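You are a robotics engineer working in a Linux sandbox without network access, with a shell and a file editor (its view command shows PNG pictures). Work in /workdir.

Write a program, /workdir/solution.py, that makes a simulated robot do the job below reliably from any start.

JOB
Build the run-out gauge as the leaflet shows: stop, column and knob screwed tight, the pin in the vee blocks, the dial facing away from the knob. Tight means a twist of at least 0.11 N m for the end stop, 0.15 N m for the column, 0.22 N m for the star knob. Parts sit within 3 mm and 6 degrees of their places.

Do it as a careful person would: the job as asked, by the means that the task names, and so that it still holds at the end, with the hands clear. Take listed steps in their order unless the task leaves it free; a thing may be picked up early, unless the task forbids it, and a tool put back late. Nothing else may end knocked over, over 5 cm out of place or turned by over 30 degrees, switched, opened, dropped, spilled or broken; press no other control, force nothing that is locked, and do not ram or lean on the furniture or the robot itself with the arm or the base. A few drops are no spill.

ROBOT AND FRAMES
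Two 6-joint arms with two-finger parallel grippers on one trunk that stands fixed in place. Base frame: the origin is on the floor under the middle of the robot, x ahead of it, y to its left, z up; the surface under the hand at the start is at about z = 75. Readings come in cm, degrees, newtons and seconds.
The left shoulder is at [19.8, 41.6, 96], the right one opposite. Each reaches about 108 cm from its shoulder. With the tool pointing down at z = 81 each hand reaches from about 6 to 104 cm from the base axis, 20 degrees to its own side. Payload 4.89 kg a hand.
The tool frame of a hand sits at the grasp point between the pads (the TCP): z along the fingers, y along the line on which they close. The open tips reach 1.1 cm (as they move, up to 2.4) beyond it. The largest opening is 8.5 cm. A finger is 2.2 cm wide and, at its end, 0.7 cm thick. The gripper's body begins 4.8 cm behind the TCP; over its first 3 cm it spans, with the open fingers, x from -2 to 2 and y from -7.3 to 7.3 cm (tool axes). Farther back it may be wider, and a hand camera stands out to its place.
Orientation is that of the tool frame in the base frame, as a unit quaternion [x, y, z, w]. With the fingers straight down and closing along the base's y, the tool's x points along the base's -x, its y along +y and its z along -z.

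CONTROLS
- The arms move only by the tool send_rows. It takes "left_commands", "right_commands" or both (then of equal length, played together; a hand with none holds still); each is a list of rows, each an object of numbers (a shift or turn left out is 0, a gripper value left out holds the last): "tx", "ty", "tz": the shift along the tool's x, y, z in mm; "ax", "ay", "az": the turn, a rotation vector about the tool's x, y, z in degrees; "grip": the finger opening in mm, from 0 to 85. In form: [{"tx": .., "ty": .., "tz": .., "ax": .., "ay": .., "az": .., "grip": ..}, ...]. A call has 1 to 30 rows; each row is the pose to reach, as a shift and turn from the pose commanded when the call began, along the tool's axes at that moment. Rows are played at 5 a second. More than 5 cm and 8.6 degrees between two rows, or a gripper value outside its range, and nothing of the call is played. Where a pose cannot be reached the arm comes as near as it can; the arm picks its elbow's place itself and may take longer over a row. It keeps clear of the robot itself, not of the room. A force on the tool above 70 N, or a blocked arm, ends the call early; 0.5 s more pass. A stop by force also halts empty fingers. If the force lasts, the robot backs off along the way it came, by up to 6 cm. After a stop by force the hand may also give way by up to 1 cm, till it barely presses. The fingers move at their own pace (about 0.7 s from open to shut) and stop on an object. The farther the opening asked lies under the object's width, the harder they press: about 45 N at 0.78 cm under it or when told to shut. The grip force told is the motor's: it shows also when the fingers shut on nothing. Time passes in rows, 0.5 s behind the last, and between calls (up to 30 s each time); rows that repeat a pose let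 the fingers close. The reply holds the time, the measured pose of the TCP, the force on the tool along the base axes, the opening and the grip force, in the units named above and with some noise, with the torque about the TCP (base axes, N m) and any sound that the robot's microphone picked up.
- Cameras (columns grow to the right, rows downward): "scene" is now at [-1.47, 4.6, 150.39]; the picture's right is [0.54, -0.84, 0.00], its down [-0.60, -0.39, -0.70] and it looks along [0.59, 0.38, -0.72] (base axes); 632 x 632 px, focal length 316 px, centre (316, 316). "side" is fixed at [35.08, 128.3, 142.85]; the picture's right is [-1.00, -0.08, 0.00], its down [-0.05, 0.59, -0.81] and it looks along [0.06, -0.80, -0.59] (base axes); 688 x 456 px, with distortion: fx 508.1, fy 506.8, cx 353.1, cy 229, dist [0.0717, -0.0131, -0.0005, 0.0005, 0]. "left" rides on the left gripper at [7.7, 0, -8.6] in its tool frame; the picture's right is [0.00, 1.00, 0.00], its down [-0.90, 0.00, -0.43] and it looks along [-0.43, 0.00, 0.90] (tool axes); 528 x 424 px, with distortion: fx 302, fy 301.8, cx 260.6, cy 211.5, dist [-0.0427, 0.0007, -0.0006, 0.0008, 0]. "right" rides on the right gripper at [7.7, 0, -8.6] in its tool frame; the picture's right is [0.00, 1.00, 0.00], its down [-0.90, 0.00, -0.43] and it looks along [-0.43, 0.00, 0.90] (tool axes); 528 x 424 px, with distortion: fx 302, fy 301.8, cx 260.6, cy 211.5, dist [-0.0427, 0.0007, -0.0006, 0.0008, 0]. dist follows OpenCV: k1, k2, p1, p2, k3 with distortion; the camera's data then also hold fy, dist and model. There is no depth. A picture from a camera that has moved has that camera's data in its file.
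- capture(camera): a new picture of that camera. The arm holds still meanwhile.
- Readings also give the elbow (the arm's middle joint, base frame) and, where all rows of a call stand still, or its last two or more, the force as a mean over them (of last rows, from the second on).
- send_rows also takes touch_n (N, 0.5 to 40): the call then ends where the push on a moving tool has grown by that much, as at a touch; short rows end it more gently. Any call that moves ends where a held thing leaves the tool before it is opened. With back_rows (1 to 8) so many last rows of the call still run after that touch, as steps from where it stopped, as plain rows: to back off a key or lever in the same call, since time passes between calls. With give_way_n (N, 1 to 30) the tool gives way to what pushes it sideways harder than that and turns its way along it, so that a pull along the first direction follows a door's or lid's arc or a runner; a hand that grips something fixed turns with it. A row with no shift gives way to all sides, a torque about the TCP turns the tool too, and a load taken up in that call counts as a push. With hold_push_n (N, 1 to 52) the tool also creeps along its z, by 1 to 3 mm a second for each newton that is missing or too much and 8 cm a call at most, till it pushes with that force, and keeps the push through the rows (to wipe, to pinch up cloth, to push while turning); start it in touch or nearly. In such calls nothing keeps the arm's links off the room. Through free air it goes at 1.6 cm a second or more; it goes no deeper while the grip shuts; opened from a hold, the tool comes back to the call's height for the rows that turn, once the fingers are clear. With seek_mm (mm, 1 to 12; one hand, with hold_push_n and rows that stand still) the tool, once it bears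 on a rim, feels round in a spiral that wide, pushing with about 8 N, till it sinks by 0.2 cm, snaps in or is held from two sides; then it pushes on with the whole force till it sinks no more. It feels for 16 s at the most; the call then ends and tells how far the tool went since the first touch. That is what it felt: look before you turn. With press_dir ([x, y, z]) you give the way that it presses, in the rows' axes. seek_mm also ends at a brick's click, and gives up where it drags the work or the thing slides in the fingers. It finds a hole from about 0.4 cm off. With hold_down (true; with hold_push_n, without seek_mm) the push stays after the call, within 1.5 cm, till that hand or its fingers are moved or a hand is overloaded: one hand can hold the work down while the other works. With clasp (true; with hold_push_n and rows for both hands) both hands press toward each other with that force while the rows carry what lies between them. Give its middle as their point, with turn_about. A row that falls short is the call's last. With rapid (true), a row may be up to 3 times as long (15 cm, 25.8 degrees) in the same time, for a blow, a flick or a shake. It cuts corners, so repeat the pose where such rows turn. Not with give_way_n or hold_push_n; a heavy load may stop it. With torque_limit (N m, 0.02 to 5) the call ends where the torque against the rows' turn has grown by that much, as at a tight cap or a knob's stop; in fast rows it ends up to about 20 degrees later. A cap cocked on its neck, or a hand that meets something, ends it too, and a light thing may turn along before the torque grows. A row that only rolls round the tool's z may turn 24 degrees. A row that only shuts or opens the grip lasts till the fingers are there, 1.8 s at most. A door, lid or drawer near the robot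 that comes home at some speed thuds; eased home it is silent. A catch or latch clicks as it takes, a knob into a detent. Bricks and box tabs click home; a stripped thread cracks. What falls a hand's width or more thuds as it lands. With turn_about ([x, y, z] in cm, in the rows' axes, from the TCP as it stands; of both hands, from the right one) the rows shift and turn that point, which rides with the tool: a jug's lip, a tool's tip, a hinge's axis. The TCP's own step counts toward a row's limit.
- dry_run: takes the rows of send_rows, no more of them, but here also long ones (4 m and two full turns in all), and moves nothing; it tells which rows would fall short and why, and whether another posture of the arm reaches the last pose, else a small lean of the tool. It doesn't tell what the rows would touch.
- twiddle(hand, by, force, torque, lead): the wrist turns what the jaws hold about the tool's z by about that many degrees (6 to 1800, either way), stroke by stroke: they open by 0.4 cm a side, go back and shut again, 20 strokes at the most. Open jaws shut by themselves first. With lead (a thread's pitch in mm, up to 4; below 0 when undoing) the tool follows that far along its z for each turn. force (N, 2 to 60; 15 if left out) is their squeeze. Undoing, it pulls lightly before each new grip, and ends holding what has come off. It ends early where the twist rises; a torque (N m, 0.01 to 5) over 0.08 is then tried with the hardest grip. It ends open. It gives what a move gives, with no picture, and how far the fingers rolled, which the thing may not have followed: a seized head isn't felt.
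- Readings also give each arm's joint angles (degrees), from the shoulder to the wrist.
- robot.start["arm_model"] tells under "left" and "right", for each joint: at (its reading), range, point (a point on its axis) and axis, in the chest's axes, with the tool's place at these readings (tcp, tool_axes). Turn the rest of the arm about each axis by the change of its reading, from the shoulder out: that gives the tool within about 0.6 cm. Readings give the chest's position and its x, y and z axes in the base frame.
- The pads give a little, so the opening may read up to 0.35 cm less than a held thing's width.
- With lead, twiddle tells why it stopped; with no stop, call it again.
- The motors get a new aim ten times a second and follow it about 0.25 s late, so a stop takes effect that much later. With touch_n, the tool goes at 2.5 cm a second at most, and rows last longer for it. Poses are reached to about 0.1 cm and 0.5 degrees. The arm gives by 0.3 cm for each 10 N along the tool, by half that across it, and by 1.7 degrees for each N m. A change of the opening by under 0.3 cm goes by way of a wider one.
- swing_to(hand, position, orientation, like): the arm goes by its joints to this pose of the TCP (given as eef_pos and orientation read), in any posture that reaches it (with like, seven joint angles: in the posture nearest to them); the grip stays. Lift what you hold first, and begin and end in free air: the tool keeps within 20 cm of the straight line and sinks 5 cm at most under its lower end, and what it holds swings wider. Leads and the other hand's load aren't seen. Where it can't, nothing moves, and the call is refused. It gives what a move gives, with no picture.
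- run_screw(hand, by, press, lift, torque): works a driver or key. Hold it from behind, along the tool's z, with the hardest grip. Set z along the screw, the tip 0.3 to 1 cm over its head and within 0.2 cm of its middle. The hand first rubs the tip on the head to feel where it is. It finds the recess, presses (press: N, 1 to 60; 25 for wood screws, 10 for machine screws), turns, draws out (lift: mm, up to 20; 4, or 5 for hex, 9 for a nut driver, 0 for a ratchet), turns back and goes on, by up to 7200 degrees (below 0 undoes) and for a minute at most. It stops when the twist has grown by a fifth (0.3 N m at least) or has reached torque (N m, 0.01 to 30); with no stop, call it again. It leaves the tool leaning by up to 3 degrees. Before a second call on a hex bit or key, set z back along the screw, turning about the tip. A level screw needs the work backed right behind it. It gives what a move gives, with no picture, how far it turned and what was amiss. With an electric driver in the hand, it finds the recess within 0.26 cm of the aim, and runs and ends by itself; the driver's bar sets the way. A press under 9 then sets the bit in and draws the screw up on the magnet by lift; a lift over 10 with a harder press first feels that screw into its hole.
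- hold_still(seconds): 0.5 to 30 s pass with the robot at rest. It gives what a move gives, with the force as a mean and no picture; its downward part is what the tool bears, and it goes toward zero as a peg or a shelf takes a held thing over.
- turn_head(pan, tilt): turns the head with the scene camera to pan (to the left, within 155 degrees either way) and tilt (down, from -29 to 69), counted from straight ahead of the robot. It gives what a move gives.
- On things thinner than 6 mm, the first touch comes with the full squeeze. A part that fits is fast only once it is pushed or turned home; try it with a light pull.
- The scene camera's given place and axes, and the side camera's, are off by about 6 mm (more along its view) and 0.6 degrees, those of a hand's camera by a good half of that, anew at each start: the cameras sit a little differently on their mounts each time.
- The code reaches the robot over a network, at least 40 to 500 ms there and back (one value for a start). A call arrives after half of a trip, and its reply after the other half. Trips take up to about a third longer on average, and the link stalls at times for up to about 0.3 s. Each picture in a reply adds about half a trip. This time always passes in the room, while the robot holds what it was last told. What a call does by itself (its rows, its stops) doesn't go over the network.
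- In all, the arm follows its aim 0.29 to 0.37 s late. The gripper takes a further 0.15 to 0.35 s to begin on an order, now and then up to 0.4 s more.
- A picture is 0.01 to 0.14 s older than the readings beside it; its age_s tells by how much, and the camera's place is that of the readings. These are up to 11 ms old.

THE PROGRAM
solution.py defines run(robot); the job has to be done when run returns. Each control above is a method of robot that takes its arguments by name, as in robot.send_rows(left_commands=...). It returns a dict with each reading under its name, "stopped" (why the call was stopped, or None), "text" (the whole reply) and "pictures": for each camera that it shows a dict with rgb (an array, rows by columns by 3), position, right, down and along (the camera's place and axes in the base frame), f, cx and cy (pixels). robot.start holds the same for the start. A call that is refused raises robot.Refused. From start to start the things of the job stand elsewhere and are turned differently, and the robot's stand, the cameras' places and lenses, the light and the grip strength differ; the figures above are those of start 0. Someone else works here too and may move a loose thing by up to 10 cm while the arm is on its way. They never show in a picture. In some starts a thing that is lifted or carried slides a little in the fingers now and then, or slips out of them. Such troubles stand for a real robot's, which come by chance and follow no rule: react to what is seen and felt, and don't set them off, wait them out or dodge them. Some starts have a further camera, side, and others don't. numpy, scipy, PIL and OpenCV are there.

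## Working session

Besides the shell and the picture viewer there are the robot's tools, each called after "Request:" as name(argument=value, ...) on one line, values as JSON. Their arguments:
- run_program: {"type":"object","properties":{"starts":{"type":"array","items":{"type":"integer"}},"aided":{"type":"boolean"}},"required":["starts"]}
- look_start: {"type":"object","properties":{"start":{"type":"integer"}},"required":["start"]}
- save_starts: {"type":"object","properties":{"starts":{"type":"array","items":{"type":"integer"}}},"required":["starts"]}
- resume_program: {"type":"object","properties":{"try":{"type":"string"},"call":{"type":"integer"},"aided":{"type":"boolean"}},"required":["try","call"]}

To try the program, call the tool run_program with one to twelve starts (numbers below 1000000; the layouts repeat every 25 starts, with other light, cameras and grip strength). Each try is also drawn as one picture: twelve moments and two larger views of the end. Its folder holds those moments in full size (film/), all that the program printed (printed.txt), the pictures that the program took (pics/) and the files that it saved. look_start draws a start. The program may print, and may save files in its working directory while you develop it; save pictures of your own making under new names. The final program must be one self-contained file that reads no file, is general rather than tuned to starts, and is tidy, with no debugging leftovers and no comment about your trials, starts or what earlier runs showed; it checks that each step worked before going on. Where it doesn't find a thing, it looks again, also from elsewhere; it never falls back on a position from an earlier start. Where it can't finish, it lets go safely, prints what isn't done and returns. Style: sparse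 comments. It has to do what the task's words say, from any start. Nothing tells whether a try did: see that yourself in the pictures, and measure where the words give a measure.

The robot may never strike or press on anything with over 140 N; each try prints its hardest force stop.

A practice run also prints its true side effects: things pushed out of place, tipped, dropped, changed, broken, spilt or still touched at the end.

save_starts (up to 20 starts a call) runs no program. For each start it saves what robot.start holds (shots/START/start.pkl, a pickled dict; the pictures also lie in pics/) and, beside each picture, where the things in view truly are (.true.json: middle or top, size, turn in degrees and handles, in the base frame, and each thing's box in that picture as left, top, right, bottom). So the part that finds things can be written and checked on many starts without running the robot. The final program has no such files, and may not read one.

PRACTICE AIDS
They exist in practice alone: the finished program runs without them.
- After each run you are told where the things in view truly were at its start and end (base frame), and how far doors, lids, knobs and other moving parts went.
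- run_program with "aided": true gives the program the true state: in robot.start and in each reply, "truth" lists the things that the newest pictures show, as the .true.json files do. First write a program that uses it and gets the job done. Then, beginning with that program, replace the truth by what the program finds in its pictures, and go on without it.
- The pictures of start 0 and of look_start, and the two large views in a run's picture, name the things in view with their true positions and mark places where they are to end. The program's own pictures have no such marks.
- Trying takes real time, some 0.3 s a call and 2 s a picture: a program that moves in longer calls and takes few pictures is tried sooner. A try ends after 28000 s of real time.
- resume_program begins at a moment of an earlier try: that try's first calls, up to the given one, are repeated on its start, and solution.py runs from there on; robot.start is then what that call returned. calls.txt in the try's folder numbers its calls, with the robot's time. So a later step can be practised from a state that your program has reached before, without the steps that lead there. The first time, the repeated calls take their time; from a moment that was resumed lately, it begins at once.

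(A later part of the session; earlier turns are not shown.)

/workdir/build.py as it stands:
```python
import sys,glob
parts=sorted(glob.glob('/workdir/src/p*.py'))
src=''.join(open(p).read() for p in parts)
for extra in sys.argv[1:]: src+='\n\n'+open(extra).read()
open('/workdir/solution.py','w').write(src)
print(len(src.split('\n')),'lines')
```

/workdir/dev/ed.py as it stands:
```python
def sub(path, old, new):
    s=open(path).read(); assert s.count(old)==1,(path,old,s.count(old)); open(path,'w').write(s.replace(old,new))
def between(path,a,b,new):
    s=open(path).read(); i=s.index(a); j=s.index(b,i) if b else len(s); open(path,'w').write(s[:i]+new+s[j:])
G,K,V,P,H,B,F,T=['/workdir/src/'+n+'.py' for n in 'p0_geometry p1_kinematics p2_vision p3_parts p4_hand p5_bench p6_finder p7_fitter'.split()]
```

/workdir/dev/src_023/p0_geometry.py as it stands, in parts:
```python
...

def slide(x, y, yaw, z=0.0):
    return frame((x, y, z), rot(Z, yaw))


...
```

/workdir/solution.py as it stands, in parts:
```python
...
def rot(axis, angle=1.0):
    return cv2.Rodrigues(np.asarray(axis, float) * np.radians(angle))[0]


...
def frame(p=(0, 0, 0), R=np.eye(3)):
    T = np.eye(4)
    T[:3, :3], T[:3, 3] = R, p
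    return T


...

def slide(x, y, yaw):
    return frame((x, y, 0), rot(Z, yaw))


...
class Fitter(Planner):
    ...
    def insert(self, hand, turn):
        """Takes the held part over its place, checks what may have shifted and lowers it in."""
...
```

Request:
run_program(starts=[52,56,60,61,62,64,65,66,69,71,72,73])

```text
start 52: the program ran to its end; ended at 21 s after 8 calls; force stops 0; side effects: none; picture: runs/026_start52/film.png
truly, at the start (base frame, cm): gauge base middle [75.0, 9.2, 76.8], turned 65.0 degrees; vee block middle [68.7, 25.3, 77.1], turned -64.0 degrees; vee block middle [78.3, 38.1, 77.1], turned -20.0 degrees; setting pin middle [82.8, 29.9, 75.6], turned -63.0 degrees; guide rod middle [55.8, -15.0, 79.6], turned -124.0 degrees; thick spacer middle [49.3, 3.3, 75.7], turned 60.0 degrees; thin spacer middle [39.7, 7.1, 75.5], turned -100.0 degrees; gauge arm middle [91.6, 21.2, 75.6], turned 92.0 degrees; washer middle [53.1, -19.0, 80.4], turned -124.0 degrees; stem bush middle [59.0, 6.2, 76.0], turned 32.0 degrees; dial indicator middle [61.4, -2.2, 75.8], turned -90.0 degrees; end stop middle [61.1, 30.1, 77.1], turned -58.0 degrees; column middle [60.4, 22.2, 79.1], turned -31.0 degrees; star knob middle [64.8, -11.3, 76.3], turned -59.0 degrees; parts holder middle [52.7, -19.6, 77.6], turned -124.0 degrees; leaflet middle [92.8, -10.8, 88.3], turned -122.0 degrees
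truly, at the end (base frame, cm): gauge base middle [75.0, 9.2, 76.8], turned 65.0 degrees; vee block middle [68.7, 25.3, 77.1], turned -64.0 degrees; vee block middle [78.3, 38.1, 77.1], turned -20.0 degrees; setting pin middle [82.8, 29.9, 75.6], turned -63.0 degrees; guide rod middle [55.8, -15.0, 79.6], turned -124.0 degrees; thick spacer middle [49.3, 3.3, 75.7], turned 60.0 degrees; thin spacer middle [39.7, 7.1, 75.5], turned -100.0 degrees; gauge arm middle [91.6, 21.2, 75.6], turned 92.0 degrees; washer middle [53.1, -19.0, 80.4], turned -124.0 degrees; stem bush middle [59.0, 6.2, 76.0], turned 32.0 degrees; dial indicator middle [61.4, -2.2, 75.8], turned -90.0 degrees; end stop middle [61.1, 30.1, 77.1], turned -58.0 degrees; column middle [60.4, 22.2, 79.1], turned -31.0 degrees; star knob middle [64.8, -11.3, 76.3], turned -59.0 degrees
EXCEPTION           ~~~~~^^^
  File "solution.py", line 716, in moved
    return about(centre, slide(*x)) @ T
                         ~~~~~^^^^
TypeError: slide() takes 3 positional arguments but 4 were given

start 56: the program ran to its end; ended at 19 s after 8 calls; force stops 0; side effects: none; picture: runs/026_start56/film.png
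truly, at the start (base frame, cm): gauge base middle [70.2, -9.4, 76.8], turned -141.0 degrees; vee block middle [82.2, 19.5, 77.1], turned -83.0 degrees; vee block middle [79.8, 12.7, 77.1], turned -37.0 degrees; setting pin middle [90.6, 8.0, 75.6], turned -84.0 degrees; guide rod middle [51.6, -25.7, 79.6], turned -125.0 degrees; thick spacer middle [41.1, -5.0, 75.7], turned -102.0 degrees; thin spacer middle [57.1, -18.7, 75.5], turned 132.0 degrees; gauge arm middle [76.4, 25.0, 75.6], turned 135.0 degrees; washer middle [48.8, -29.6, 80.4], turned -125.0 degrees; stem bush middle [64.4, -27.6, 76.0], turned 18.0 degrees; dial indicator middle [40.4, -22.0, 75.8], turned -49.0 degrees; end stop middle [62.2, 9.3, 77.1], turned -175.0 degrees; column middle [97.7, 19.2, 79.1], turned -111.0 degrees; star knob middle [69.3, 10.2, 76.3], turned 24.0 degrees; parts holder middle [48.4, -30.2, 77.6], turned -125.0 degrees; leaflet middle [95.1, -17.5, 88.3], turned -131.0 degrees
truly, at the end (base frame, cm): gauge base middle [70.2, -9.4, 76.8], turned -141.0 degrees; vee block middle [82.2, 19.5, 77.1], turned -83.0 degrees; vee block middle [79.8, 12.7, 77.1], turned -37.0 degrees; setting pin middle [90.6, 8.0, 75.6], turned -84.0 degrees; guide rod middle [51.6, -25.7, 79.6], turned -125.0 degrees; thick spacer middle [41.1, -5.0, 75.7], turned -102.0 degrees; thin spacer middle [57.1, -18.7, 75.5], turned 132.0 degrees; gauge arm middle [76.4, 25.0, 75.6], turned 135.0 degrees; washer middle [48.8, -29.6, 80.4], turned -125.0 degrees; stem bush middle [64.4, -27.6, 76.0], turned 18.0 degrees; dial indicator middle [40.4, -22.0, 75.8], turned -49.0 degrees; end stop middle [62.2, 9.3, 77.1], turned -175.0 degrees; column middle [97.7, 19.2, 79.1], turned -111.0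 degrees; star knob middle [69.3, 10.2, 76.3], turned 24.0 degrees
EXCEPTION           ~~~~~^^^
  File "solution.py", line 716, in moved
    return about(centre, slide(*x)) @ T
                         ~~~~~^^^^
TypeError: slide() takes 3 positional arguments but 4 were given

start 60: the program ran to its end; ended at 18 s after 8 calls; force stops 0; side effects: none; picture: runs/026_start60/film.png
truly, at the start (base frame, cm): gauge base middle [48.2, 43.3, 76.8], turned 146.0 degrees; vee block middle [34.8, 58.7, 77.1], turned 30.0 degrees; vee block middle [40.3, 66.7, 77.1], turned 30.0 degrees; setting pin middle [44.9, 59.9, 75.6], turned 28.0 degrees; guide rod middle [59.6, 13.3, 79.6], turned -93.0 degrees; thick spacer middle [75.4, 4.8, 75.7], turned 138.0 degrees; thin spacer middle [50.8, 15.8, 75.5], turned -109.0 degrees; gauge arm middle [57.7, 69.8, 75.6], turned 131.0 degrees; washer middle [59.3, 8.5, 80.4], turned -93.0 degrees; stem bush middle [47.2, 21.9, 76.0], turned 31.0 degrees; dial indicator middle [49.2, -2.4, 75.8], turned -37.0 degrees; end stop middle [36.0, 66.9, 77.1], turned 7.0 degrees; column middle [62.0, 22.9, 79.1], turned -99.0 degrees; star knob middle [54.2, 21.2, 76.3], turned -18.0 degrees; parts holder middle [59.2, 7.8, 77.6], turned -93.0 degrees; leaflet middle [82.8, 44.3, 88.3], turned -87.0 degrees
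truly, at the end (base frame, cm): gauge base middle [48.2, 43.3, 76.8], turned 146.0 degrees; vee block middle [34.8, 58.7, 77.1], turned 30.0 degrees; vee block middle [40.3, 66.7, 77.1], turned 30.0 degrees; setting pin middle [44.9, 59.9, 75.6], turned 28.0 degrees; guide rod middle [59.6, 13.3, 79.6], turned -93.0 degrees; thick spacer middle [75.4, 4.8, 75.7], turned 138.0 degrees; thin spacer middle [50.8, 15.8, 75.5], turned -109.0 degrees; gauge arm middle [57.7, 69.8, 75.6], turned 131.0 degrees; washer middle [59.3, 8.5, 80.4], turned -93.0 degrees; stem bush middle [47.2, 21.9, 76.0], turned 31.0 degrees; dial indicator middle [49.2, -2.4, 75.8], turned -37.0 degrees; end stop middle [36.0, 66.9, 77.1], turned 7.0 degrees; column middle [62.0, 22.9, 79.1], turned -99.0 degrees; star knob middle [54.2, 21.2, 76.3], turned -18.0 degrees
EXCEPTION           ~~~~~^^^
  File "solution.py", line 716, in moved
    return about(centre, slide(*x)) @ T
                         ~~~~~^^^^
TypeError: slide() takes 3 positional arguments but 4 were given

start 61: the program ran to its end; ended at 18 s after 8 calls; force stops 0; side effects: none; picture: runs/026_start61/film.png
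truly, at the start (base frame, cm): gauge base middle [67.8, -4.3, 76.8], turned -162.0 degrees; vee block middle [80.7, 6.9, 77.1], turned -40.0 degrees; vee block middle [85.5, 20.8, 77.1], turned -9.0 degrees; setting pin middle [76.2, 8.1, 75.6], turned -54.0 degrees; guide rod middle [57.7, -27.3, 79.6], turned -129.0 degrees; thick spacer middle [39.2, -17.9, 75.7], turned -10.0 degrees; thin spacer middle [63.5, -40.3, 75.5], turned -38.0 degrees; gauge arm middle [96.3, 1.4, 75.6], turned 132.0 degrees; washer middle [54.7, -31.0, 80.4], turned -129.0 degrees; stem bush middle [47.3, -24.2, 76.0], turned 19.0 degrees; dial indicator middle [69.1, -28.2, 75.8], turned -131.0 degrees; end stop middle [51.8, -18.2, 77.1], turned 135.0 degrees; column middle [83.9, -13.4, 79.1], turned -175.0 degrees; star knob middle [55.8, -13.5, 76.3], turned -8.0 degrees; parts holder middle [54.2, -31.6, 77.6], turned -129.0 degrees; leaflet middle [93.6, -32.0, 88.3], turned -141.0 degrees
truly, at the end (base frame, cm): gauge base middle [67.8, -4.3, 76.8], turned -162.0 degrees; vee block middle [80.7, 6.9, 77.1], turned -40.0 degrees; vee block middle [85.5, 20.8, 77.1], turned -9.0 degrees; setting pin middle [76.2, 8.1, 75.6], turned -54.0 degrees; guide rod middle [57.7, -27.3, 79.6], turned -129.0 degrees; thick spacer middle [39.2, -17.9, 75.7], turned -10.0 degrees; thin spacer middle [63.5, -40.3, 75.5], turned -38.0 degrees; gauge arm middle [96.3, 1.4, 75.6], turned 132.0 degrees; washer middle [54.7, -31.0, 80.4], turned -129.0 degrees; stem bush middle [47.3, -24.2, 76.0], turned 19.0 degrees; dial indicator middle [69.1, -28.2, 75.8], turned -131.0 degrees; end stop middle [51.8, -18.2, 77.1], turned 135.0 degrees; column middle [83.9, -13.4, 79.1], turned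 -175.0 degrees; star knob middle [55.8, -13.5, 76.3], turned -8.0 degrees
EXCEPTION           ~~~~~^^^
  File "solution.py", line 716, in moved
    return about(centre, slide(*x)) @ T
                         ~~~~~^^^^
TypeError: slide() takes 3 positional arguments but 4 were given

start 62: the program ran to its end; ended at 18 s after 8 calls; force stops 0; side effects: none; picture: runs/026_start62/film.png
truly, at the start (base frame, cm): gauge base middle [50.3, 42.3, 76.8], turned 40.0 degrees; vee block middle [38.7, 67.6, 77.1], turned -32.0 degrees; vee block middle [47.5, 76.7, 77.1], turned 26.0 degrees; setting pin middle [30.7, 66.4, 75.6], turned -12.0 degrees; guide rod middle [52.7, 12.7, 79.6], turned -88.0 degrees; thick spacer middle [35.9, 41.1, 75.7], turned 87.0 degrees; thin spacer middle [61.8, 2.8, 75.5], turned -180.0 degrees; gauge arm middle [60.0, 60.4, 75.6], turned -65.0 degrees; washer middle [52.9, 7.9, 80.4], turned -88.0 degrees; stem bush middle [59.4, 19.4, 76.0], turned 24.0 degrees; dial indicator middle [51.0, 21.6, 75.8], turned 63.0 degrees; end stop middle [36.0, 75.7, 77.1], turned -139.0 degrees; column middle [41.7, 20.8, 79.1], turned 86.0 degrees; star knob middle [32.2, 28.2, 76.3], turned 85.0 degrees; parts holder middle [52.9, 7.2, 77.6], turned -88.0 degrees
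truly, at the end (base frame, cm): gauge base middle [50.3, 42.3, 76.8], turned 40.0 degrees; vee block middle [38.7, 67.6, 77.1], turned -32.0 degrees; vee block middle [47.5, 76.7, 77.1], turned 26.0 degrees; setting pin middle [30.7, 66.4, 75.6], turned -12.0 degrees; guide rod middle [52.7, 12.7, 79.6], turned -88.0 degrees; thick spacer middle [35.9, 41.1, 75.7], turned 87.0 degrees; thin spacer middle [61.8, 2.8, 75.5], turned -180.0 degrees; gauge arm middle [60.0, 60.4, 75.6], turned -65.0 degrees; washer middle [52.9, 7.9, 80.4], turned -88.0 degrees; stem bush middle [59.4, 19.4, 76.0], turned 24.0 degrees; dial indicator middle [51.0, 21.6, 75.8], turned 63.0 degrees; end stop middle [36.0, 75.7, 77.1], turned -139.0 degrees; column middle [41.7, 20.8, 79.1], turned 86.0 degrees; star knob middle [32.2, 28.2, 76.3], turned 85.0 degrees
EXCEPTION           ~~~~~^^^
  File "solution.py", line 716, in moved
    return about(centre, slide(*x)) @ T
                         ~~~~~^^^^
TypeError: slide() takes 3 positional arguments but 4 were given

start 64: the program ran to its end; ended at 20 s after 8 calls; force stops 0; side effects: none; picture: runs/026_start64/film.png
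truly, at the start (base frame, cm): gauge base middle [73.0, 0.2, 76.8], turned 72.0 degrees; vee block middle [63.9, 20.5, 77.1], turned -78.0 degrees; vee block middle [72.1, 33.6, 77.1], turned -40.0 degrees; setting pin middle [83.8, 28.6, 75.6], turned -75.0 degrees; guide rod middle [56.9, -22.6, 79.6], turned -137.0 degrees; thick spacer middle [44.0, 1.2, 75.7], turned -168.0 degrees; thin spacer middle [38.6, -27.8, 75.5], turned -16.0 degrees; gauge arm middle [91.2, 15.2, 75.6], turned 150.0 degrees; washer middle [53.3, -25.9, 80.4], turned -137.0 degrees; stem bush middle [47.1, -17.3, 76.0], turned -49.0 degrees; dial indicator middle [58.2, -7.5, 75.8], turned 120.0 degrees; end stop middle [81.9, 15.8, 77.1], turned -124.0 degrees; column middle [60.6, 13.8, 79.1], turned -84.0 degrees; star knob middle [54.3, -3.1, 76.3], turned -81.0 degrees; parts holder middle [52.8, -26.3, 77.6], turned -137.0 degrees; leaflet middle [96.2, -11.1, 88.3], turned -132.0 degrees
truly, at the end (base frame, cm): gauge base middle [73.0, 0.2, 76.8], turned 72.0 degrees; vee block middle [63.9, 20.5, 77.1], turned -78.0 degrees; vee block middle [72.1, 33.6, 77.1], turned -40.0 degrees; setting pin middle [83.8, 28.6, 75.6], turned -75.0 degrees; guide rod middle [56.9, -22.6, 79.6], turned -137.0 degrees; thick spacer middle [44.0, 1.2, 75.7], turned -168.0 degrees; thin spacer middle [38.6, -27.8, 75.5], turned -16.0 degrees; gauge arm middle [91.2, 15.2, 75.6], turned 150.0 degrees; washer middle [53.3, -25.9, 80.4], turned -137.0 degrees; stem bush middle [47.1, -17.3, 76.0], turned -49.0 degrees; dial indicator middle [58.2, -7.5, 75.8], turned 120.0 degrees; end stop middle [81.9, 15.8, 77.1], turned -124.0 degrees; column middle [60.6, 13.8, 79.1], turned -84.0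 degrees; star knob middle [54.3, -3.1, 76.3], turned -81.0 degrees
EXCEPTION           ~~~~~^^^
  File "solution.py", line 716, in moved
    return about(centre, slide(*x)) @ T
                         ~~~~~^^^^
TypeError: slide() takes 3 positional arguments but 4 were given

start 65: the program ran to its end; ended at 18 s after 8 calls; force stops 0; side effects: none; picture: runs/026_start65/film.png
truly, at the start (base frame, cm): gauge base middle [50.1, 37.8, 76.8], turned 117.0 degrees; vee block middle [31.0, 56.7, 77.1], turned 6.0 degrees; vee block middle [28.3, 66.9, 77.1], turned 23.0 degrees; setting pin middle [38.3, 59.1, 75.6], turned 20.0 degrees; guide rod middle [51.8, 16.5, 79.6], turned -107.0 degrees; thick spacer middle [60.6, 18.1, 75.7], turned 113.0 degrees; thin spacer middle [29.2, 14.8, 75.5], turned 101.0 degrees; gauge arm middle [51.9, 75.2, 75.6], turned 30.0 degrees; washer middle [50.5, 11.9, 80.4], turned -107.0 degrees; stem bush middle [29.9, 9.8, 76.0], turned -158.0 degrees; dial indicator middle [38.1, 14.2, 75.8], turned 18.0 degrees; end stop middle [51.5, 59.7, 77.1], turned 58.0 degrees; column middle [39.6, 79.8, 79.1], turned 74.0 degrees; star knob middle [28.7, 35.4, 76.3], turned 112.0 degrees; parts holder middle [50.3, 11.2, 77.6], turned -107.0 degrees; leaflet middle [75.6, 28.7, 88.3], turned -92.0 degrees
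truly, at the end (base frame, cm): gauge base middle [50.1, 37.8, 76.8], turned 117.0 degrees; vee block middle [31.0, 56.7, 77.1], turned 6.0 degrees; vee block middle [28.3, 66.9, 77.1], turned 23.0 degrees; setting pin middle [38.3, 59.1, 75.6], turned 20.0 degrees; guide rod middle [51.8, 16.5, 79.6], turned -107.0 degrees; thick spacer middle [60.6, 18.1, 75.7], turned 113.0 degrees; thin spacer middle [29.2, 14.8, 75.5], turned 101.0 degrees; gauge arm middle [51.9, 75.2, 75.6], turned 30.0 degrees; washer middle [50.5, 11.9, 80.4], turned -107.0 degrees; stem bush middle [29.9, 9.8, 76.0], turned -158.0 degrees; dial indicator middle [38.1, 14.2, 75.8], turned 18.0 degrees; end stop middle [51.5, 59.7, 77.1], turned 58.0 degrees; column middle [39.6, 79.8, 79.1], turned 74.0 degrees; star knob middle [28.7, 35.4, 76.3], turned 112.0 degrees
EXCEPTION           ~~~~~^^^
  File "solution.py", line 716, in moved
    return about(centre, slide(*x)) @ T
                         ~~~~~^^^^
TypeError: slide() takes 3 positional arguments but 4 were given

start 66: the program ran to its end; ended at 18 s after 8 calls; force stops 0; side effects: none; picture: runs/026_start66/film.png
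truly, at the start (base frame, cm): gauge base middle [43.5, 33.3, 76.8], turned -125.0 degrees; vee block middle [41.1, 57.7, 77.1], turned -28.0 degrees; vee block middle [44.1, 66.9, 77.1], turned -33.0 degrees; setting pin middle [54.6, 66.4, 75.6], turned -23.0 degrees; guide rod middle [54.9, 12.9, 79.6], turned -99.0 degrees; thick spacer middle [38.2, 14.9, 75.7], turned 165.0 degrees; thin spacer middle [46.5, 0.5, 75.5], turned -156.0 degrees; gauge arm middle [33.9, 62.8, 75.6], turned -161.0 degrees; washer middle [54.2, 8.1, 80.4], turned -99.0 degrees; stem bush middle [32.0, 0.9, 76.0], turned -168.0 degrees; dial indicator middle [63.4, 31.5, 75.8], turned 126.0 degrees; end stop middle [49.7, 50.3, 77.1], turned -168.0 degrees; column middle [60.4, 54.7, 79.1], turned 80.0 degrees; star knob middle [69.3, 9.6, 76.3], turned -82.0 degrees; parts holder middle [54.1, 7.5, 77.6], turned -99.0 degrees
truly, at the end (base frame, cm): gauge base middle [43.5, 33.3, 76.8], turned -125.0 degrees; vee block middle [41.1, 57.7, 77.1], turned -28.0 degrees; vee block middle [44.1, 66.9, 77.1], turned -33.0 degrees; setting pin middle [54.6, 66.4, 75.6], turned -23.0 degrees; guide rod middle [54.9, 12.9, 79.6], turned -99.0 degrees; thick spacer middle [38.2, 14.9, 75.7], turned 165.0 degrees; thin spacer middle [46.5, 0.5, 75.5], turned -156.0 degrees; gauge arm middle [33.9, 62.8, 75.6], turned -161.0 degrees; washer middle [54.2, 8.1, 80.4], turned -99.0 degrees; stem bush middle [32.0, 0.9, 76.0], turned -168.0 degrees; dial indicator middle [63.4, 31.5, 75.8], turned 126.0 degrees; end stop middle [49.7, 50.3, 77.1], turned -168.0 degrees; column middle [60.4, 54.7, 79.1], turned 80.0 degrees; star knob middle [69.3, 9.6, 76.3], turned -82.0 degrees
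EXCEPTION           ~~~~~^^^
  File "solution.py", line 716, in moved
    return about(centre, slide(*x)) @ T
                         ~~~~~^^^^
TypeError: slide() takes 3 positional arguments but 4 were given

start 69: the program ran to its end; ended at 18 s after 8 calls; force stops 0; side effects: none; picture: runs/026_start69/film.png
truly, at the start (base frame, cm): gauge base middle [72.2, -10.0, 76.8], turned -145.0 degrees; vee block middle [74.5, 18.9, 77.1], turned -7.0 degrees; vee block middle [90.0, 24.9, 77.1], turned -35.0 degrees; setting pin middle [75.1, 11.5, 75.6], turned -70.0 degrees; guide rod middle [54.6, -25.4, 79.6], turned -116.0 degrees; thick spacer middle [35.9, -9.5, 75.7], turned -166.0 degrees; thin spacer middle [60.4, -43.2, 75.5], turned 17.0 degrees; gauge arm middle [83.0, 3.9, 75.6], turned 93.0 degrees; washer middle [52.5, -29.7, 80.4], turned -116.0 degrees; stem bush middle [59.2, -20.2, 76.0], turned -124.0 degrees; dial indicator middle [36.6, -22.0, 75.8], turned -11.0 degrees; end stop middle [66.6, 2.5, 77.1], turned 110.0 degrees; column middle [67.7, 21.2, 79.1], turned -179.0 degrees; star knob middle [52.8, -0.6, 76.3], turned -3.0 degrees; parts holder middle [52.2, -30.3, 77.6], turned -116.0 degrees; leaflet middle [84.5, -31.5, 88.3], turned -139.0 degrees
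truly, at the end (base frame, cm): gauge base middle [72.2, -10.0, 76.8], turned -145.0 degrees; vee block middle [74.5, 18.9, 77.1], turned -7.0 degrees; vee block middle [90.0, 24.9, 77.1], turned -35.0 degrees; setting pin middle [75.1, 11.5, 75.6], turned -70.0 degrees; guide rod middle [54.6, -25.4, 79.6], turned -116.0 degrees; thick spacer middle [35.9, -9.5, 75.7], turned -166.0 degrees; thin spacer middle [60.4, -43.2, 75.5], turned 17.0 degrees; gauge arm middle [83.0, 3.9, 75.6], turned 93.0 degrees; washer middle [52.5, -29.7, 80.4], turned -116.0 degrees; stem bush middle [59.2, -20.2, 76.0], turned -124.0 degrees; dial indicator middle [36.6, -22.0, 75.8], turned -11.0 degrees; end stop middle [66.6, 2.5, 77.1], turned 110.0 degrees; column middle [67.7, 21.2, 79.1], turned -179.0 degrees; star knob middle [52.8, -0.6, 76.3], turned -3.0 degrees
EXCEPTION           ~~~~~^^^
  File "solution.py", line 716, in moved
    return about(centre, slide(*x)) @ T
                         ~~~~~^^^^
TypeError: slide() takes 3 positional arguments but 4 were given

start 71: the program ran to its end; ended at 18 s after 8 calls; force stops 0; side effects: none; picture: runs/026_start71/film.png
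truly, at the start (base frame, cm): gauge base middle [81.7, -5.9, 76.8], turned -143.0 degrees; vee block middle [86.7, 9.3, 77.1], turned -15.0 degrees; vee block middle [83.8, 29.1, 77.1], turned -37.0 degrees; setting pin middle [94.3, 24.4, 75.6], turned -72.0 degrees; guide rod middle [63.8, -10.9, 79.6], turned -114.0 degrees; thick spacer middle [82.0, 15.9, 75.7], turned 76.0 degrees; thin spacer middle [47.6, -9.2, 75.5], turned -59.0 degrees; gauge arm middle [98.5, 6.3, 75.6], turned -8.0 degrees; washer middle [61.9, -15.3, 80.4], turned -114.0 degrees; stem bush middle [66.7, -27.2, 76.0], turned 20.0 degrees; dial indicator middle [42.7, -20.3, 75.8], turned 33.0 degrees; end stop middle [67.5, 4.3, 77.1], turned 167.0 degrees; column middle [59.9, -2.1, 79.1], turned -39.0 degrees; star knob middle [64.0, 9.5, 76.3], turned 149.0 degrees; parts holder middle [61.6, -15.9, 77.6], turned -114.0 degrees
truly, at the end (base frame, cm): gauge base middle [81.7, -5.9, 76.8], turned -143.0 degrees; vee block middle [86.7, 9.3, 77.1], turned -15.0 degrees; vee block middle [83.8, 29.1, 77.1], turned -37.0 degrees; setting pin middle [94.3, 24.4, 75.6], turned -72.0 degrees; guide rod middle [63.8, -10.9, 79.6], turned -114.0 degrees; thick spacer middle [82.0, 15.9, 75.7], turned 76.0 degrees; thin spacer middle [47.6, -9.2, 75.5], turned -59.0 degrees; gauge arm middle [98.5, 6.3, 75.6], turned -8.0 degrees; washer middle [61.9, -15.3, 80.4], turned -114.0 degrees; stem bush middle [66.7, -27.2, 76.0], turned 20.0 degrees; dial indicator middle [42.7, -20.3, 75.8], turned 33.0 degrees; end stop middle [67.5, 4.3, 77.1], turned 167.0 degrees; column middle [59.9, -2.1, 79.1], turned -39.0 degrees; star knob middle [64.0, 9.5, 76.3], turned 149.0 degrees
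EXCEPTION           ~~~~~^^^
  File "solution.py", line 716, in moved
    return about(centre, slide(*x)) @ T
                         ~~~~~^^^^
TypeError: slide() takes 3 positional arguments but 4 were given

start 72: the program ran to its end; ended at 18 s after 8 calls; force stops 0; side effects: none; picture: runs/026_start72/film.png
truly, at the start (base frame, cm): gauge base middle [55.0, 32.2, 76.8], turned 4.0 degrees; vee block middle [37.2, 47.9, 77.1], turned -26.0 degrees; vee block middle [38.0, 65.7, 77.1], turned -4.0 degrees; setting pin middle [41.9, 62.7, 75.6], turned -26.0 degrees; guide rod middle [47.8, 14.6, 79.6], turned -51.0 degrees; thick spacer middle [37.2, 29.0, 75.7], turned 113.0 degrees; thin spacer middle [69.8, 21.6, 75.5], turned -52.0 degrees; gauge arm middle [72.2, 65.1, 75.6], turned -100.0 degrees; washer middle [50.8, 10.9, 80.4], turned -51.0 degrees; stem bush middle [43.5, 33.9, 76.0], turned 171.0 degrees; dial indicator middle [80.8, 7.3, 75.8], turned -57.0 degrees; end stop middle [49.4, 70.7, 77.1], turned -100.0 degrees; column middle [53.9, 51.1, 79.1], turned 124.0 degrees; star knob middle [46.0, -4.6, 76.3], turned 31.0 degrees; parts holder middle [51.2, 10.3, 77.6], turned -51.0 degrees
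truly, at the end (base frame, cm): gauge base middle [55.0, 32.2, 76.8], turned 4.0 degrees; vee block middle [37.2, 47.9, 77.1], turned -26.0 degrees; vee block middle [38.0, 65.7, 77.1], turned -4.0 degrees; setting pin middle [41.9, 62.7, 75.6], turned -26.0 degrees; guide rod middle [47.8, 14.6, 79.6], turned -51.0 degrees; thick spacer middle [37.2, 29.0, 75.7], turned 113.0 degrees; thin spacer middle [69.8, 21.6, 75.5], turned -52.0 degrees; gauge arm middle [72.2, 65.1, 75.6], turned -100.0 degrees; washer middle [50.8, 10.9, 80.4], turned -51.0 degrees; stem bush middle [43.5, 33.9, 76.0], turned 171.0 degrees; dial indicator middle [80.8, 7.3, 75.8], turned -57.0 degrees; end stop middle [49.4, 70.7, 77.1], turned -100.0 degrees; column middle [53.9, 51.1, 79.1], turned 124.0 degrees; star knob middle [46.0, -4.6, 76.3], turned 31.0 degrees
EXCEPTION           ~~~~~^^^
  File "solution.py", line 716, in moved
    return about(centre, slide(*x)) @ T
                         ~~~~~^^^^
TypeError: slide() takes 3 positional arguments but 4 were given

start 73: the program ran to its end; ended at 18 s after 8 calls; force stops 0; side effects: none; picture: runs/026_start73/film.png
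truly, at the start (base frame, cm): gauge base middle [45.1, 44.1, 76.8], turned 66.0 degrees; vee block middle [40.5, 58.3, 77.1], turned 10.0 degrees; vee block middle [48.4, 74.1, 77.1], turned 3.0 degrees; setting pin middle [54.3, 61.9, 75.6], turned 1.0 degrees; guide rod middle [57.7, 17.3, 79.6], turned -85.0 degrees; thick spacer middle [27.1, 8.6, 75.7], turned -73.0 degrees; thin spacer middle [42.6, 17.1, 75.5], turned -61.0 degrees; gauge arm middle [27.9, 61.3, 75.6], turned -150.0 degrees; washer middle [58.1, 12.5, 80.4], turned -85.0 degrees; stem bush middle [42.5, 30.7, 76.0], turned -50.0 degrees; dial indicator middle [35.4, 21.5, 75.8], turned -24.0 degrees; end stop middle [39.1, 64.1, 77.1], turned 112.0 degrees; column middle [47.9, 28.6, 79.1], turned 112.0 degrees; star knob middle [61.5, 44.7, 76.3], turned -34.0 degrees; parts holder middle [58.1, 11.8, 77.6], turned -85.0 degrees; leaflet middle [78.5, 33.4, 88.3], turned -86.0 degrees
truly, at the end (base frame, cm): gauge base middle [45.1, 44.1, 76.8], turned 66.0 degrees; vee block middle [40.5, 58.3, 77.1], turned 10.0 degrees; vee block middle [48.4, 74.1, 77.1], turned 3.0 degrees; setting pin middle [54.3, 61.9, 75.6], turned 1.0 degrees; guide rod middle [57.7, 17.3, 79.6], turned -85.0 degrees; thick spacer middle [27.1, 8.6, 75.7], turned -73.0 degrees; thin spacer middle [42.6, 17.1, 75.5], turned -61.0 degrees; gauge arm middle [27.9, 61.3, 75.6], turned -150.0 degrees; washer middle [58.1, 12.5, 80.4], turned -85.0 degrees; stem bush middle [42.5, 30.7, 76.0], turned -50.0 degrees; dial indicator middle [35.4, 21.5, 75.8], turned -24.0 degrees; end stop middle [39.1, 64.1, 77.1], turned 112.0 degrees; column middle [47.9, 28.6, 79.1], turned 112.0 degrees; star knob middle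 [61.5, 44.7, 76.3], turned -34.0 degrees
EXCEPTION           ~~~~~^^^
  File "solution.py", line 716, in moved
    return about(centre, slide(*x)) @ T
                         ~~~~~^^^^
TypeError: slide() takes 3 positional arguments but 4 were given
```

```bash
cd /workdir && python3 - <<'E'
import sys; sys.path.insert(0,'dev')
from ed import *
sub(G,"""def slide(x, y, yaw):
    return frame((x, y, 0), rot(Z, yaw))""","""def slide(x, y, yaw, z=0.0):
    return frame((x, y, z), rot(Z, yaw))""")
E
python3 build.py dev/debug.py && rm -rf dev/src_026 && cp -r src dev/src_027 && (python3 -m pyflakes solution.py 2>&1 | head -5)
```

```text
2181 lines
python3.13: No module named pyflakes
```

Request:
run_program(starts=[74,77])

```text
start 74: the program ran to its end; ended at 4627 s after 2149 calls; force stops 0; side effects: none; picture: runs/027_start74/film.png
truly, at the start (base frame, cm): gauge base middle [75.3, -22.1, 76.8], turned 51.0 degrees; vee block middle [82.4, 18.1, 77.1], turned -70.0 degrees; vee block middle [98.9, 10.0, 77.1], turned -44.0 degrees; setting pin middle [80.3, 4.4, 75.6], turned -29.0 degrees; guide rod middle [56.1, -21.9, 79.6], turned -125.0 degrees; thick spacer middle [70.6, -34.3, 75.7], turned -6.0 degrees; thin spacer middle [49.8, -41.2, 75.5], turned -84.0 degrees; gauge arm middle [89.3, -4.9, 75.6], turned -84.0 degrees; washer middle [53.4, -25.8, 80.4], turned -125.0 degrees; stem bush middle [58.0, -40.3, 76.0], turned 173.0 degrees; dial indicator middle [51.7, -14.1, 75.8], turned 148.0 degrees; end stop middle [56.4, -4.7, 77.1], turned -130.0 degrees; column middle [96.9, 20.1, 79.1], turned 117.0 degrees; star knob middle [63.4, 4.4, 76.3], turned 99.0 degrees; parts holder middle [53.0, -26.4, 77.6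], turned -125.0 degrees
truly, at the end (base frame, cm): gauge base middle [75.3, -22.1, 76.8], turned 51.0 degrees; vee block middle [82.4, 18.1, 77.1], turned -70.0 degrees; vee block middle [98.9, 10.0, 77.1], turned -44.0 degrees; setting pin middle [80.3, 4.4, 75.6], turned -29.0 degrees; guide rod middle [56.1, -21.9, 79.6], turned -130.0 degrees; thick spacer middle [70.6, -34.3, 75.7], turned -6.0 degrees; thin spacer middle [49.8, -41.2, 75.5], turned -84.0 degrees; gauge arm middle [89.3, -4.9, 75.6], turned -84.0 degrees; washer middle [53.4, -25.8, 80.4], turned -125.0 degrees; stem bush middle [58.0, -40.3, 76.0], turned 173.0 degrees; dial indicator middle [51.7, -14.1, 75.8], turned 148.0 degrees; end stop middle [76.9, -27.8, 79.6], turned -144.0 degrees; column middle [74.0, -21.1, 81.7], turned -159.0 degrees; star knob middle [63.4, 4.4, 76.3], turned 99.0 degrees
Not done: guide rod, vee block, vee block, setting pin, thick spacer, thin spacer, gauge arm, washer, star knob, stem bush, dial indicator

start 77: the program ran to its end; ended at 1169 s after 448 calls; force stops 0; side effects: none; picture: runs/027_start77/film.png
truly, at the start (base frame, cm): gauge base middle [75.0, 9.2, 76.8], turned 65.0 degrees; vee block middle [68.7, 25.3, 77.1], turned -64.0 degrees; vee block middle [78.3, 38.1, 77.1], turned -20.0 degrees; setting pin middle [82.8, 29.9, 75.6], turned -63.0 degrees; guide rod middle [55.8, -15.0, 79.6], turned -124.0 degrees; thick spacer middle [49.3, 3.3, 75.7], turned 60.0 degrees; thin spacer middle [39.7, 7.1, 75.5], turned -100.0 degrees; gauge arm middle [91.6, 21.2, 75.6], turned 92.0 degrees; washer middle [53.1, -19.0, 80.4], turned -124.0 degrees; stem bush middle [59.0, 6.2, 76.0], turned 32.0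 degrees; dial indicator middle [61.4, -2.2, 75.8], turned -90.0 degrees; end stop middle [61.1, 30.1, 77.1], turned -58.0 degrees; column middle [60.4, 22.2, 79.1], turned -31.0 degrees; star knob middle [64.8, -11.3, 76.3], turned -59.0 degrees; parts holder middle [52.7, -19.6, 77.6], turned -124.0 degrees
truly, at the end (base frame, cm): gauge base middle [75.0, 9.2, 76.8], turned 65.0 degrees; vee block middle [78.7, 5.7, 78.4], turned -115.0 degrees; vee block middle [80.1, 8.7, 78.4], turned 65.0 degrees; setting pin middle [79.3, 7.1, 80.5], turned 155.0 degrees; guide rod middle [69.6, 11.8, 80.6], turned -82.0 degrees; thick spacer middle [73.5, 10.0, 81.3], turned 82.0 degrees; thin spacer middle [73.5, 10.0, 82.5], turned -80.0 degrees; gauge arm middle [74.5, 9.5, 83.6], turned 65.0 degrees; washer middle [73.4, 10.0, 84.4], turned -101.0 degrees; stem bush middle [79.4, 7.2, 84.0], turned 32.0 degrees; dial indicator middle [79.4, 7.2, 85.7], turned 65.0 degrees; end stop middle [77.9, 4.0, 79.6], turned -73.0 degrees; column middle [73.5, 10.0, 81.7], turned -40.0 degrees; star knob middle [73.5, 10.0, 85.9], turned -89.0 degrees
The gauge is built.
```

```bash
cd /workdir; grep -E "FOUND|>>>|CAL" runs/027_start74/log.txt | cut -c1-160 | head -60; awk '/==== PART guide/{f=1} f' runs/027_start74/log.txt | head -50 | cut -c1-200
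```

```text
  63    100 CAL right 16 [ 0.04 -0.31 -0.38] [-0.04 -0.41  0.06] (75.31 -22.16 75.00 y51.4 t0.0)
  69    109 FOUND base (75.31 -22.16 75.00 y51.4 t0.0)
  69    109 FOUND parts holder (52.90 -26.41 75.00 y-125.0 t0.0)
  69    109 FOUND leaflet (98.80 -32.75 75.00 y-130.6 t0.0)
  69    109 FOUND end stop (56.45 -4.76 75.00 y-1.0 t0.0)
  69    109 FOUND column (96.92 20.14 75.00 y-3.5 t0.0)
  69    109 FOUND guide rod (56.06 -21.91 75.40 y-125.0 t0.0)
  69    109 FOUND vee block (82.42 18.12 75.00 y110.7 t0.0)
  69    109 FOUND vee block (98.88 10.01 75.00 y135.5 t0.0)
  69    109 FOUND setting pin (80.27 4.40 75.60 y60.9 t90.0)
  69    109 FOUND thick spacer (70.59 -34.27 75.00 y-0.3 t0.0)
  69    109 FOUND thin spacer (49.82 -41.24 75.00 y1.6 t0.0)
  69    109 FOUND gauge arm (89.34 -4.87 75.00 y-83.7 t0.0)
  69    109 FOUND washer (53.30 -25.84 80.20 y-125.0 t0.0)
  69    109 FOUND star knob (63.41 4.33 75.00 y38.9 t0.0)
  69    109 FOUND stem bush (58.00 -40.30 75.00 y1.1 t0.0)
  69    109 FOUND dial indicator (50.81 -15.48 75.00 y148.9 t0.0)
  80    144 >>> With the end stop: stopped in row 10 (right hand): the held thing left the tool; the commanded pose is now the measured one.
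 110    294 >>> The end stop is in place.
 142    347 CAL left 10 [ 0.12 -0.19  0.9 ] [ 0.11 -0.12  0.11] (75.38 -22.12 75.00 y51.4 t0.0)
 151    366 >>> With the column: stopped in row 10 (left hand): the held thing left the tool; the commanded pose is now the measured one.
 198    581 >>> The column is in place.
 206    594 >>> With the guide rod: stopped in row 8 (right hand): the held thing left the tool; the commanded pose is now the measured one.
 377    952 >>> With the guide rod: the parts holder was not found.
 568   1344 >>> With the guide rod: the parts holder was not found.
 750   1733 >>> With the guide rod: the parts holder was not found.
 926   2103 >>> With the guide rod: the parts holder was not found.
1094   2444 >>> With the guide rod: the parts holder was not found.
1266   2765 >>> With the guide rod: the parts holder was not found.
1416   3069 >>> With the guide rod: the parts holder was not found.
1597   3479 >>> With the guide rod: the parts holder was not found.
1782   3845 >>> With the guide rod: the parts holder was not found.
1969   4257 >>> With the guide rod: the parts holder was not found.
2147   4616 >>> With the guide rod: the parts holder was not found.
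2147   4616 >>> Stopped: the guide rod could not be fitted.
2149   4627 >>> Not done: guide rod, vee block, vee block, setting pin, thick spacer, thin spacer, gauge arm, washer, star knob, stem bush, dial indicator
 198    581 ==== PART guide rod (56.06 -21.91 75.40 y-125.0 t0.0) seat (70.69 -18.38 76.30 y51.4 t0.0) cpu 38
 198    581   plan right grip 0 tilt 0 (56.06 -21.91 84.32 y175.0 t180.0) seat (70.69 -18.38 76.30 y-113.6 t0.0)
 201    584   view 45 right (56.07 -21.95 91.32 y175.0 t179.9)
 201    584   nearby guide rod r 1.2 score 0.63 0.63 (56.06 -21.91 75.40 y-125.0 t0.0) -> (56.12 -21.91 75.40 y-125.3 t0.0) 
 201    584   plan right grip 0 tilt 0 (56.12 -21.91 84.32 y174.7 t180.0) seat (70.69 -18.38 76.30 y-113.6 t0.0)
 203    589     send_rows {'touch_n': 8} |  | pos [56.03, -21.84, 84.79] F [0.1, -0.4, -0.2] M [0.0, -0.06, 0.02] gap 2.55
 205    592   took guide rod gap 1.18 F [-0.8  0.  -0.5] grip 38.6
 206    594     send_rows {} | row 8 (right): the held thing left the tool | pos [56.14, -21.93, 88.13] F [-1.2, -0.7, -0.1] M [0.0, -0.01, -0.01] gap 0.0
 206    594 >>> With the guide rod: stopped in row 8 (right hand): the held thing left the tool; the commanded pose is now the measured one.
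 210    599   view 46 right (50.51 -30.23 99.65 y-121.4 t177.3)
 213    604   view 47 right (48.60 -24.72 99.46 y158.4 t177.7)
 213    604   sweep parts holder [46, 47] ['0.10 (47.71 -33.88 75.00 y55.2 t0.0)', '0.08 (52.24 -26.84 79.60 y54.7 t0.0)', '0.04 (55.04 -23.06 79.60 y-126.4 t0.0)']
 213    604   inspect parts holder [ 52.9  -26.41  75.  ] False (52.90 -26.41 75.00 y-125.0 t0.0)
 216    608   view 48 right (52.97 -33.17 94.41 y-137.0 t174.5)
 216    608   sweep parts holder [48] ['0.23 (48.02 -33.43 75.00 y54.7 t0.0)', '0.17 (52.29 -28.27 79.60 y49.4 t0.0)', '0.17 (52.10 -27.28 79.60 y-124.9 t0.0)']
 219    611   view 49 right (45.10 -37.64 94.95 y-129.0 t177.5)
 222    615   view 50 right (43.64 -31.51 95.07 y151.4 t177.7)
 222    615   sweep parts holder [49, 50] ['0.12 (48.05 -33.32 75.00 y54.6 t0.0)', '0.11 (51.30 -28.62 79.60 y55.0 t0.0)', '0.11 (52.80 -26.49 79.60 y-124.8 t0.0)']
 222    615   inspect parts holder [ 48.02 -33.43  77.6 ] False (52.90 -26.41 75.00 y-125.0 t0.0)
 222    615   sweep parts holder [48] ['0.21 (52.25 -27.40 79.60 y-126.4 t0.0)', '0.17 (52.29 -28.27 79.60 y49.4 t0.0)', '0.10 (56.13 -24.90 79.60 y-139.4 t0.0)']
 225    620   view 51 right (49.81 -30.96 99.43 y-122.4 t177.4)
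 228    625   view 52 right (47.98 -25.40 99.61 y157.9 t177.8)
 228    625   sweep parts holder [51, 52] ['0.12 (57.60 -19.68 75.00 y55.0 t0.0)', '0.11 (48.19 -33.15 75.00 y55.1 t0.0)', '0.11 (52.90 -26.39 79.60 y55.3 t0.0)']
 228    625   inspect parts holder [ 52.25 -27.4   82.2 ] False (52.90 -26.41 75.00 y-125.0 t0.0)
 228    625   sweep parts holder [48] ['0.10 (50.63 -30.02 79.60 y-129.4 t0.0)', '0.10 (56.13 -24.90 79.60 y-139.4 t0.0)', '0.08 (50.93 -31.02 79.60 y63.7 t0.0)']
 231    629   view 53 right (49.93 -19.73 94.36 y-153.0 t174.2)
 231    629   sweep parts holder [53] ['0.12 (51.54 -25.07 79.60 y53.4 t0.0)', '0.11 (48.27 -29.58 79.60 y-128.1 t0.0)', '0.09 (47.16 -29.85 79.60 y59.2 t0.0)']
 234    633   view 54 right (57.02 -17.05 94.31 y157.8 t174.5)
 234    633   sweep parts holder [54] ['0.19 (53.60 -22.61 79.60 y55.2 t0.0)', '0.14 (48.82 -27.61 79.60 y-131.0 t0.0)', '0.12 (52.42 -24.02 79.60 y-127.0 t0.0)']
 237    638   view 55 right (51.13 -26.87 99.47 y-117.7 t177.4)
 240    642   view 56 right (49.06 -21.38 99.54 y162.2 t177.5)
 240    642   sweep parts holder [55, 56] ['0.12 (52.89 -26.36 79.60 y55.2 t0.0)', '0.11 (52.75 -26.30 79.60 y-127.1 t0.0)', '0.05 (58.12 -19.96 75.00 y-136.8 t0.0)']
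 240    642   inspect parts holder [ 53.6  -22.61  82.2 ] False (52.90 -26.41 75.00 y-125.0 t0.0)
 240    642   sweep parts holder [54] ['0.14 (48.82 -27.61 79.60 y-131.0 t0.0)', '0.11 (54.80 -19.11 79.60 y-126.4 t0.0)', '0.10 (50.31 -25.19 75.00 y-104.7 t0.0)']
 243    646   view 57 right (38.13 -37.57 94.15 y-172.2 t174.4)
 243    646   sweep parts holder [57] ['0.14 (48.96 -27.47 79.60 y-129.5 t0.0)', '0.09 (49.56 -27.82 79.60 y45.5 t0.0)', '0.05 (49.87 -25.95 75.00 y-99.5 t0.0)']
 246    650   view 58 right (68.07 -53.95 94.42 y169.2 t174.4)
 246    650   sweep parts holder [58] []
 249    653   view 59 right (48.92 -48.17 94.22 y171.3 t174.6)
 249    653   sweep parts holder [59] ['0.12 (54.31 -27.80 75.00 y-138.7 t0.0)', '0.12 (54.67 -27.45 75.00 y41.4 t0.0)', '0.11 (50.12 -30.78 79.60 y-129.6 t0.0)']
 252    658   view 60 right (72.66 -22.64 97.07 y-164.0 t174.6)
 252    658   sweep parts holder [60] ['0.04 (88.58 -6.05 75.00 y-174.0 t0.0)']
 255    662   view 61 right (77.27 -52.02 92.25 y-120.1 t154.6)
 255    662   sweep parts holder [61] ['0.12 (120.98 16.68 75.00 y55.1 t0.0)', '0.09 (121.19 17.05 75.00 y-124.7 t0.0)', '0.06 (124.47 20.25 75.00 y48.3 t0.0)']
 258    667   view 62 right (82.87 -17.04 94.70 y-162.0 t175.6)
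 258    667   sweep parts holder [62] []
 261    671   view 63 right (62.80 3.18 94.42 y-141.7 t174.5)
 261    671   sweep parts holder [63] []
 264    674   view 64 right (86.61 -1.19 94.20 y-153.3 t174.5)
 264    674   sweep parts holder [64] ['0.05 (120.72 21.89 75.00 y-142.3 t0.0)', '0.05 (120.67 21.83 75.00 y37.9 t0.0)', '0.03 (116.50 18.44 75.00 y25.5 t0.0)']
```

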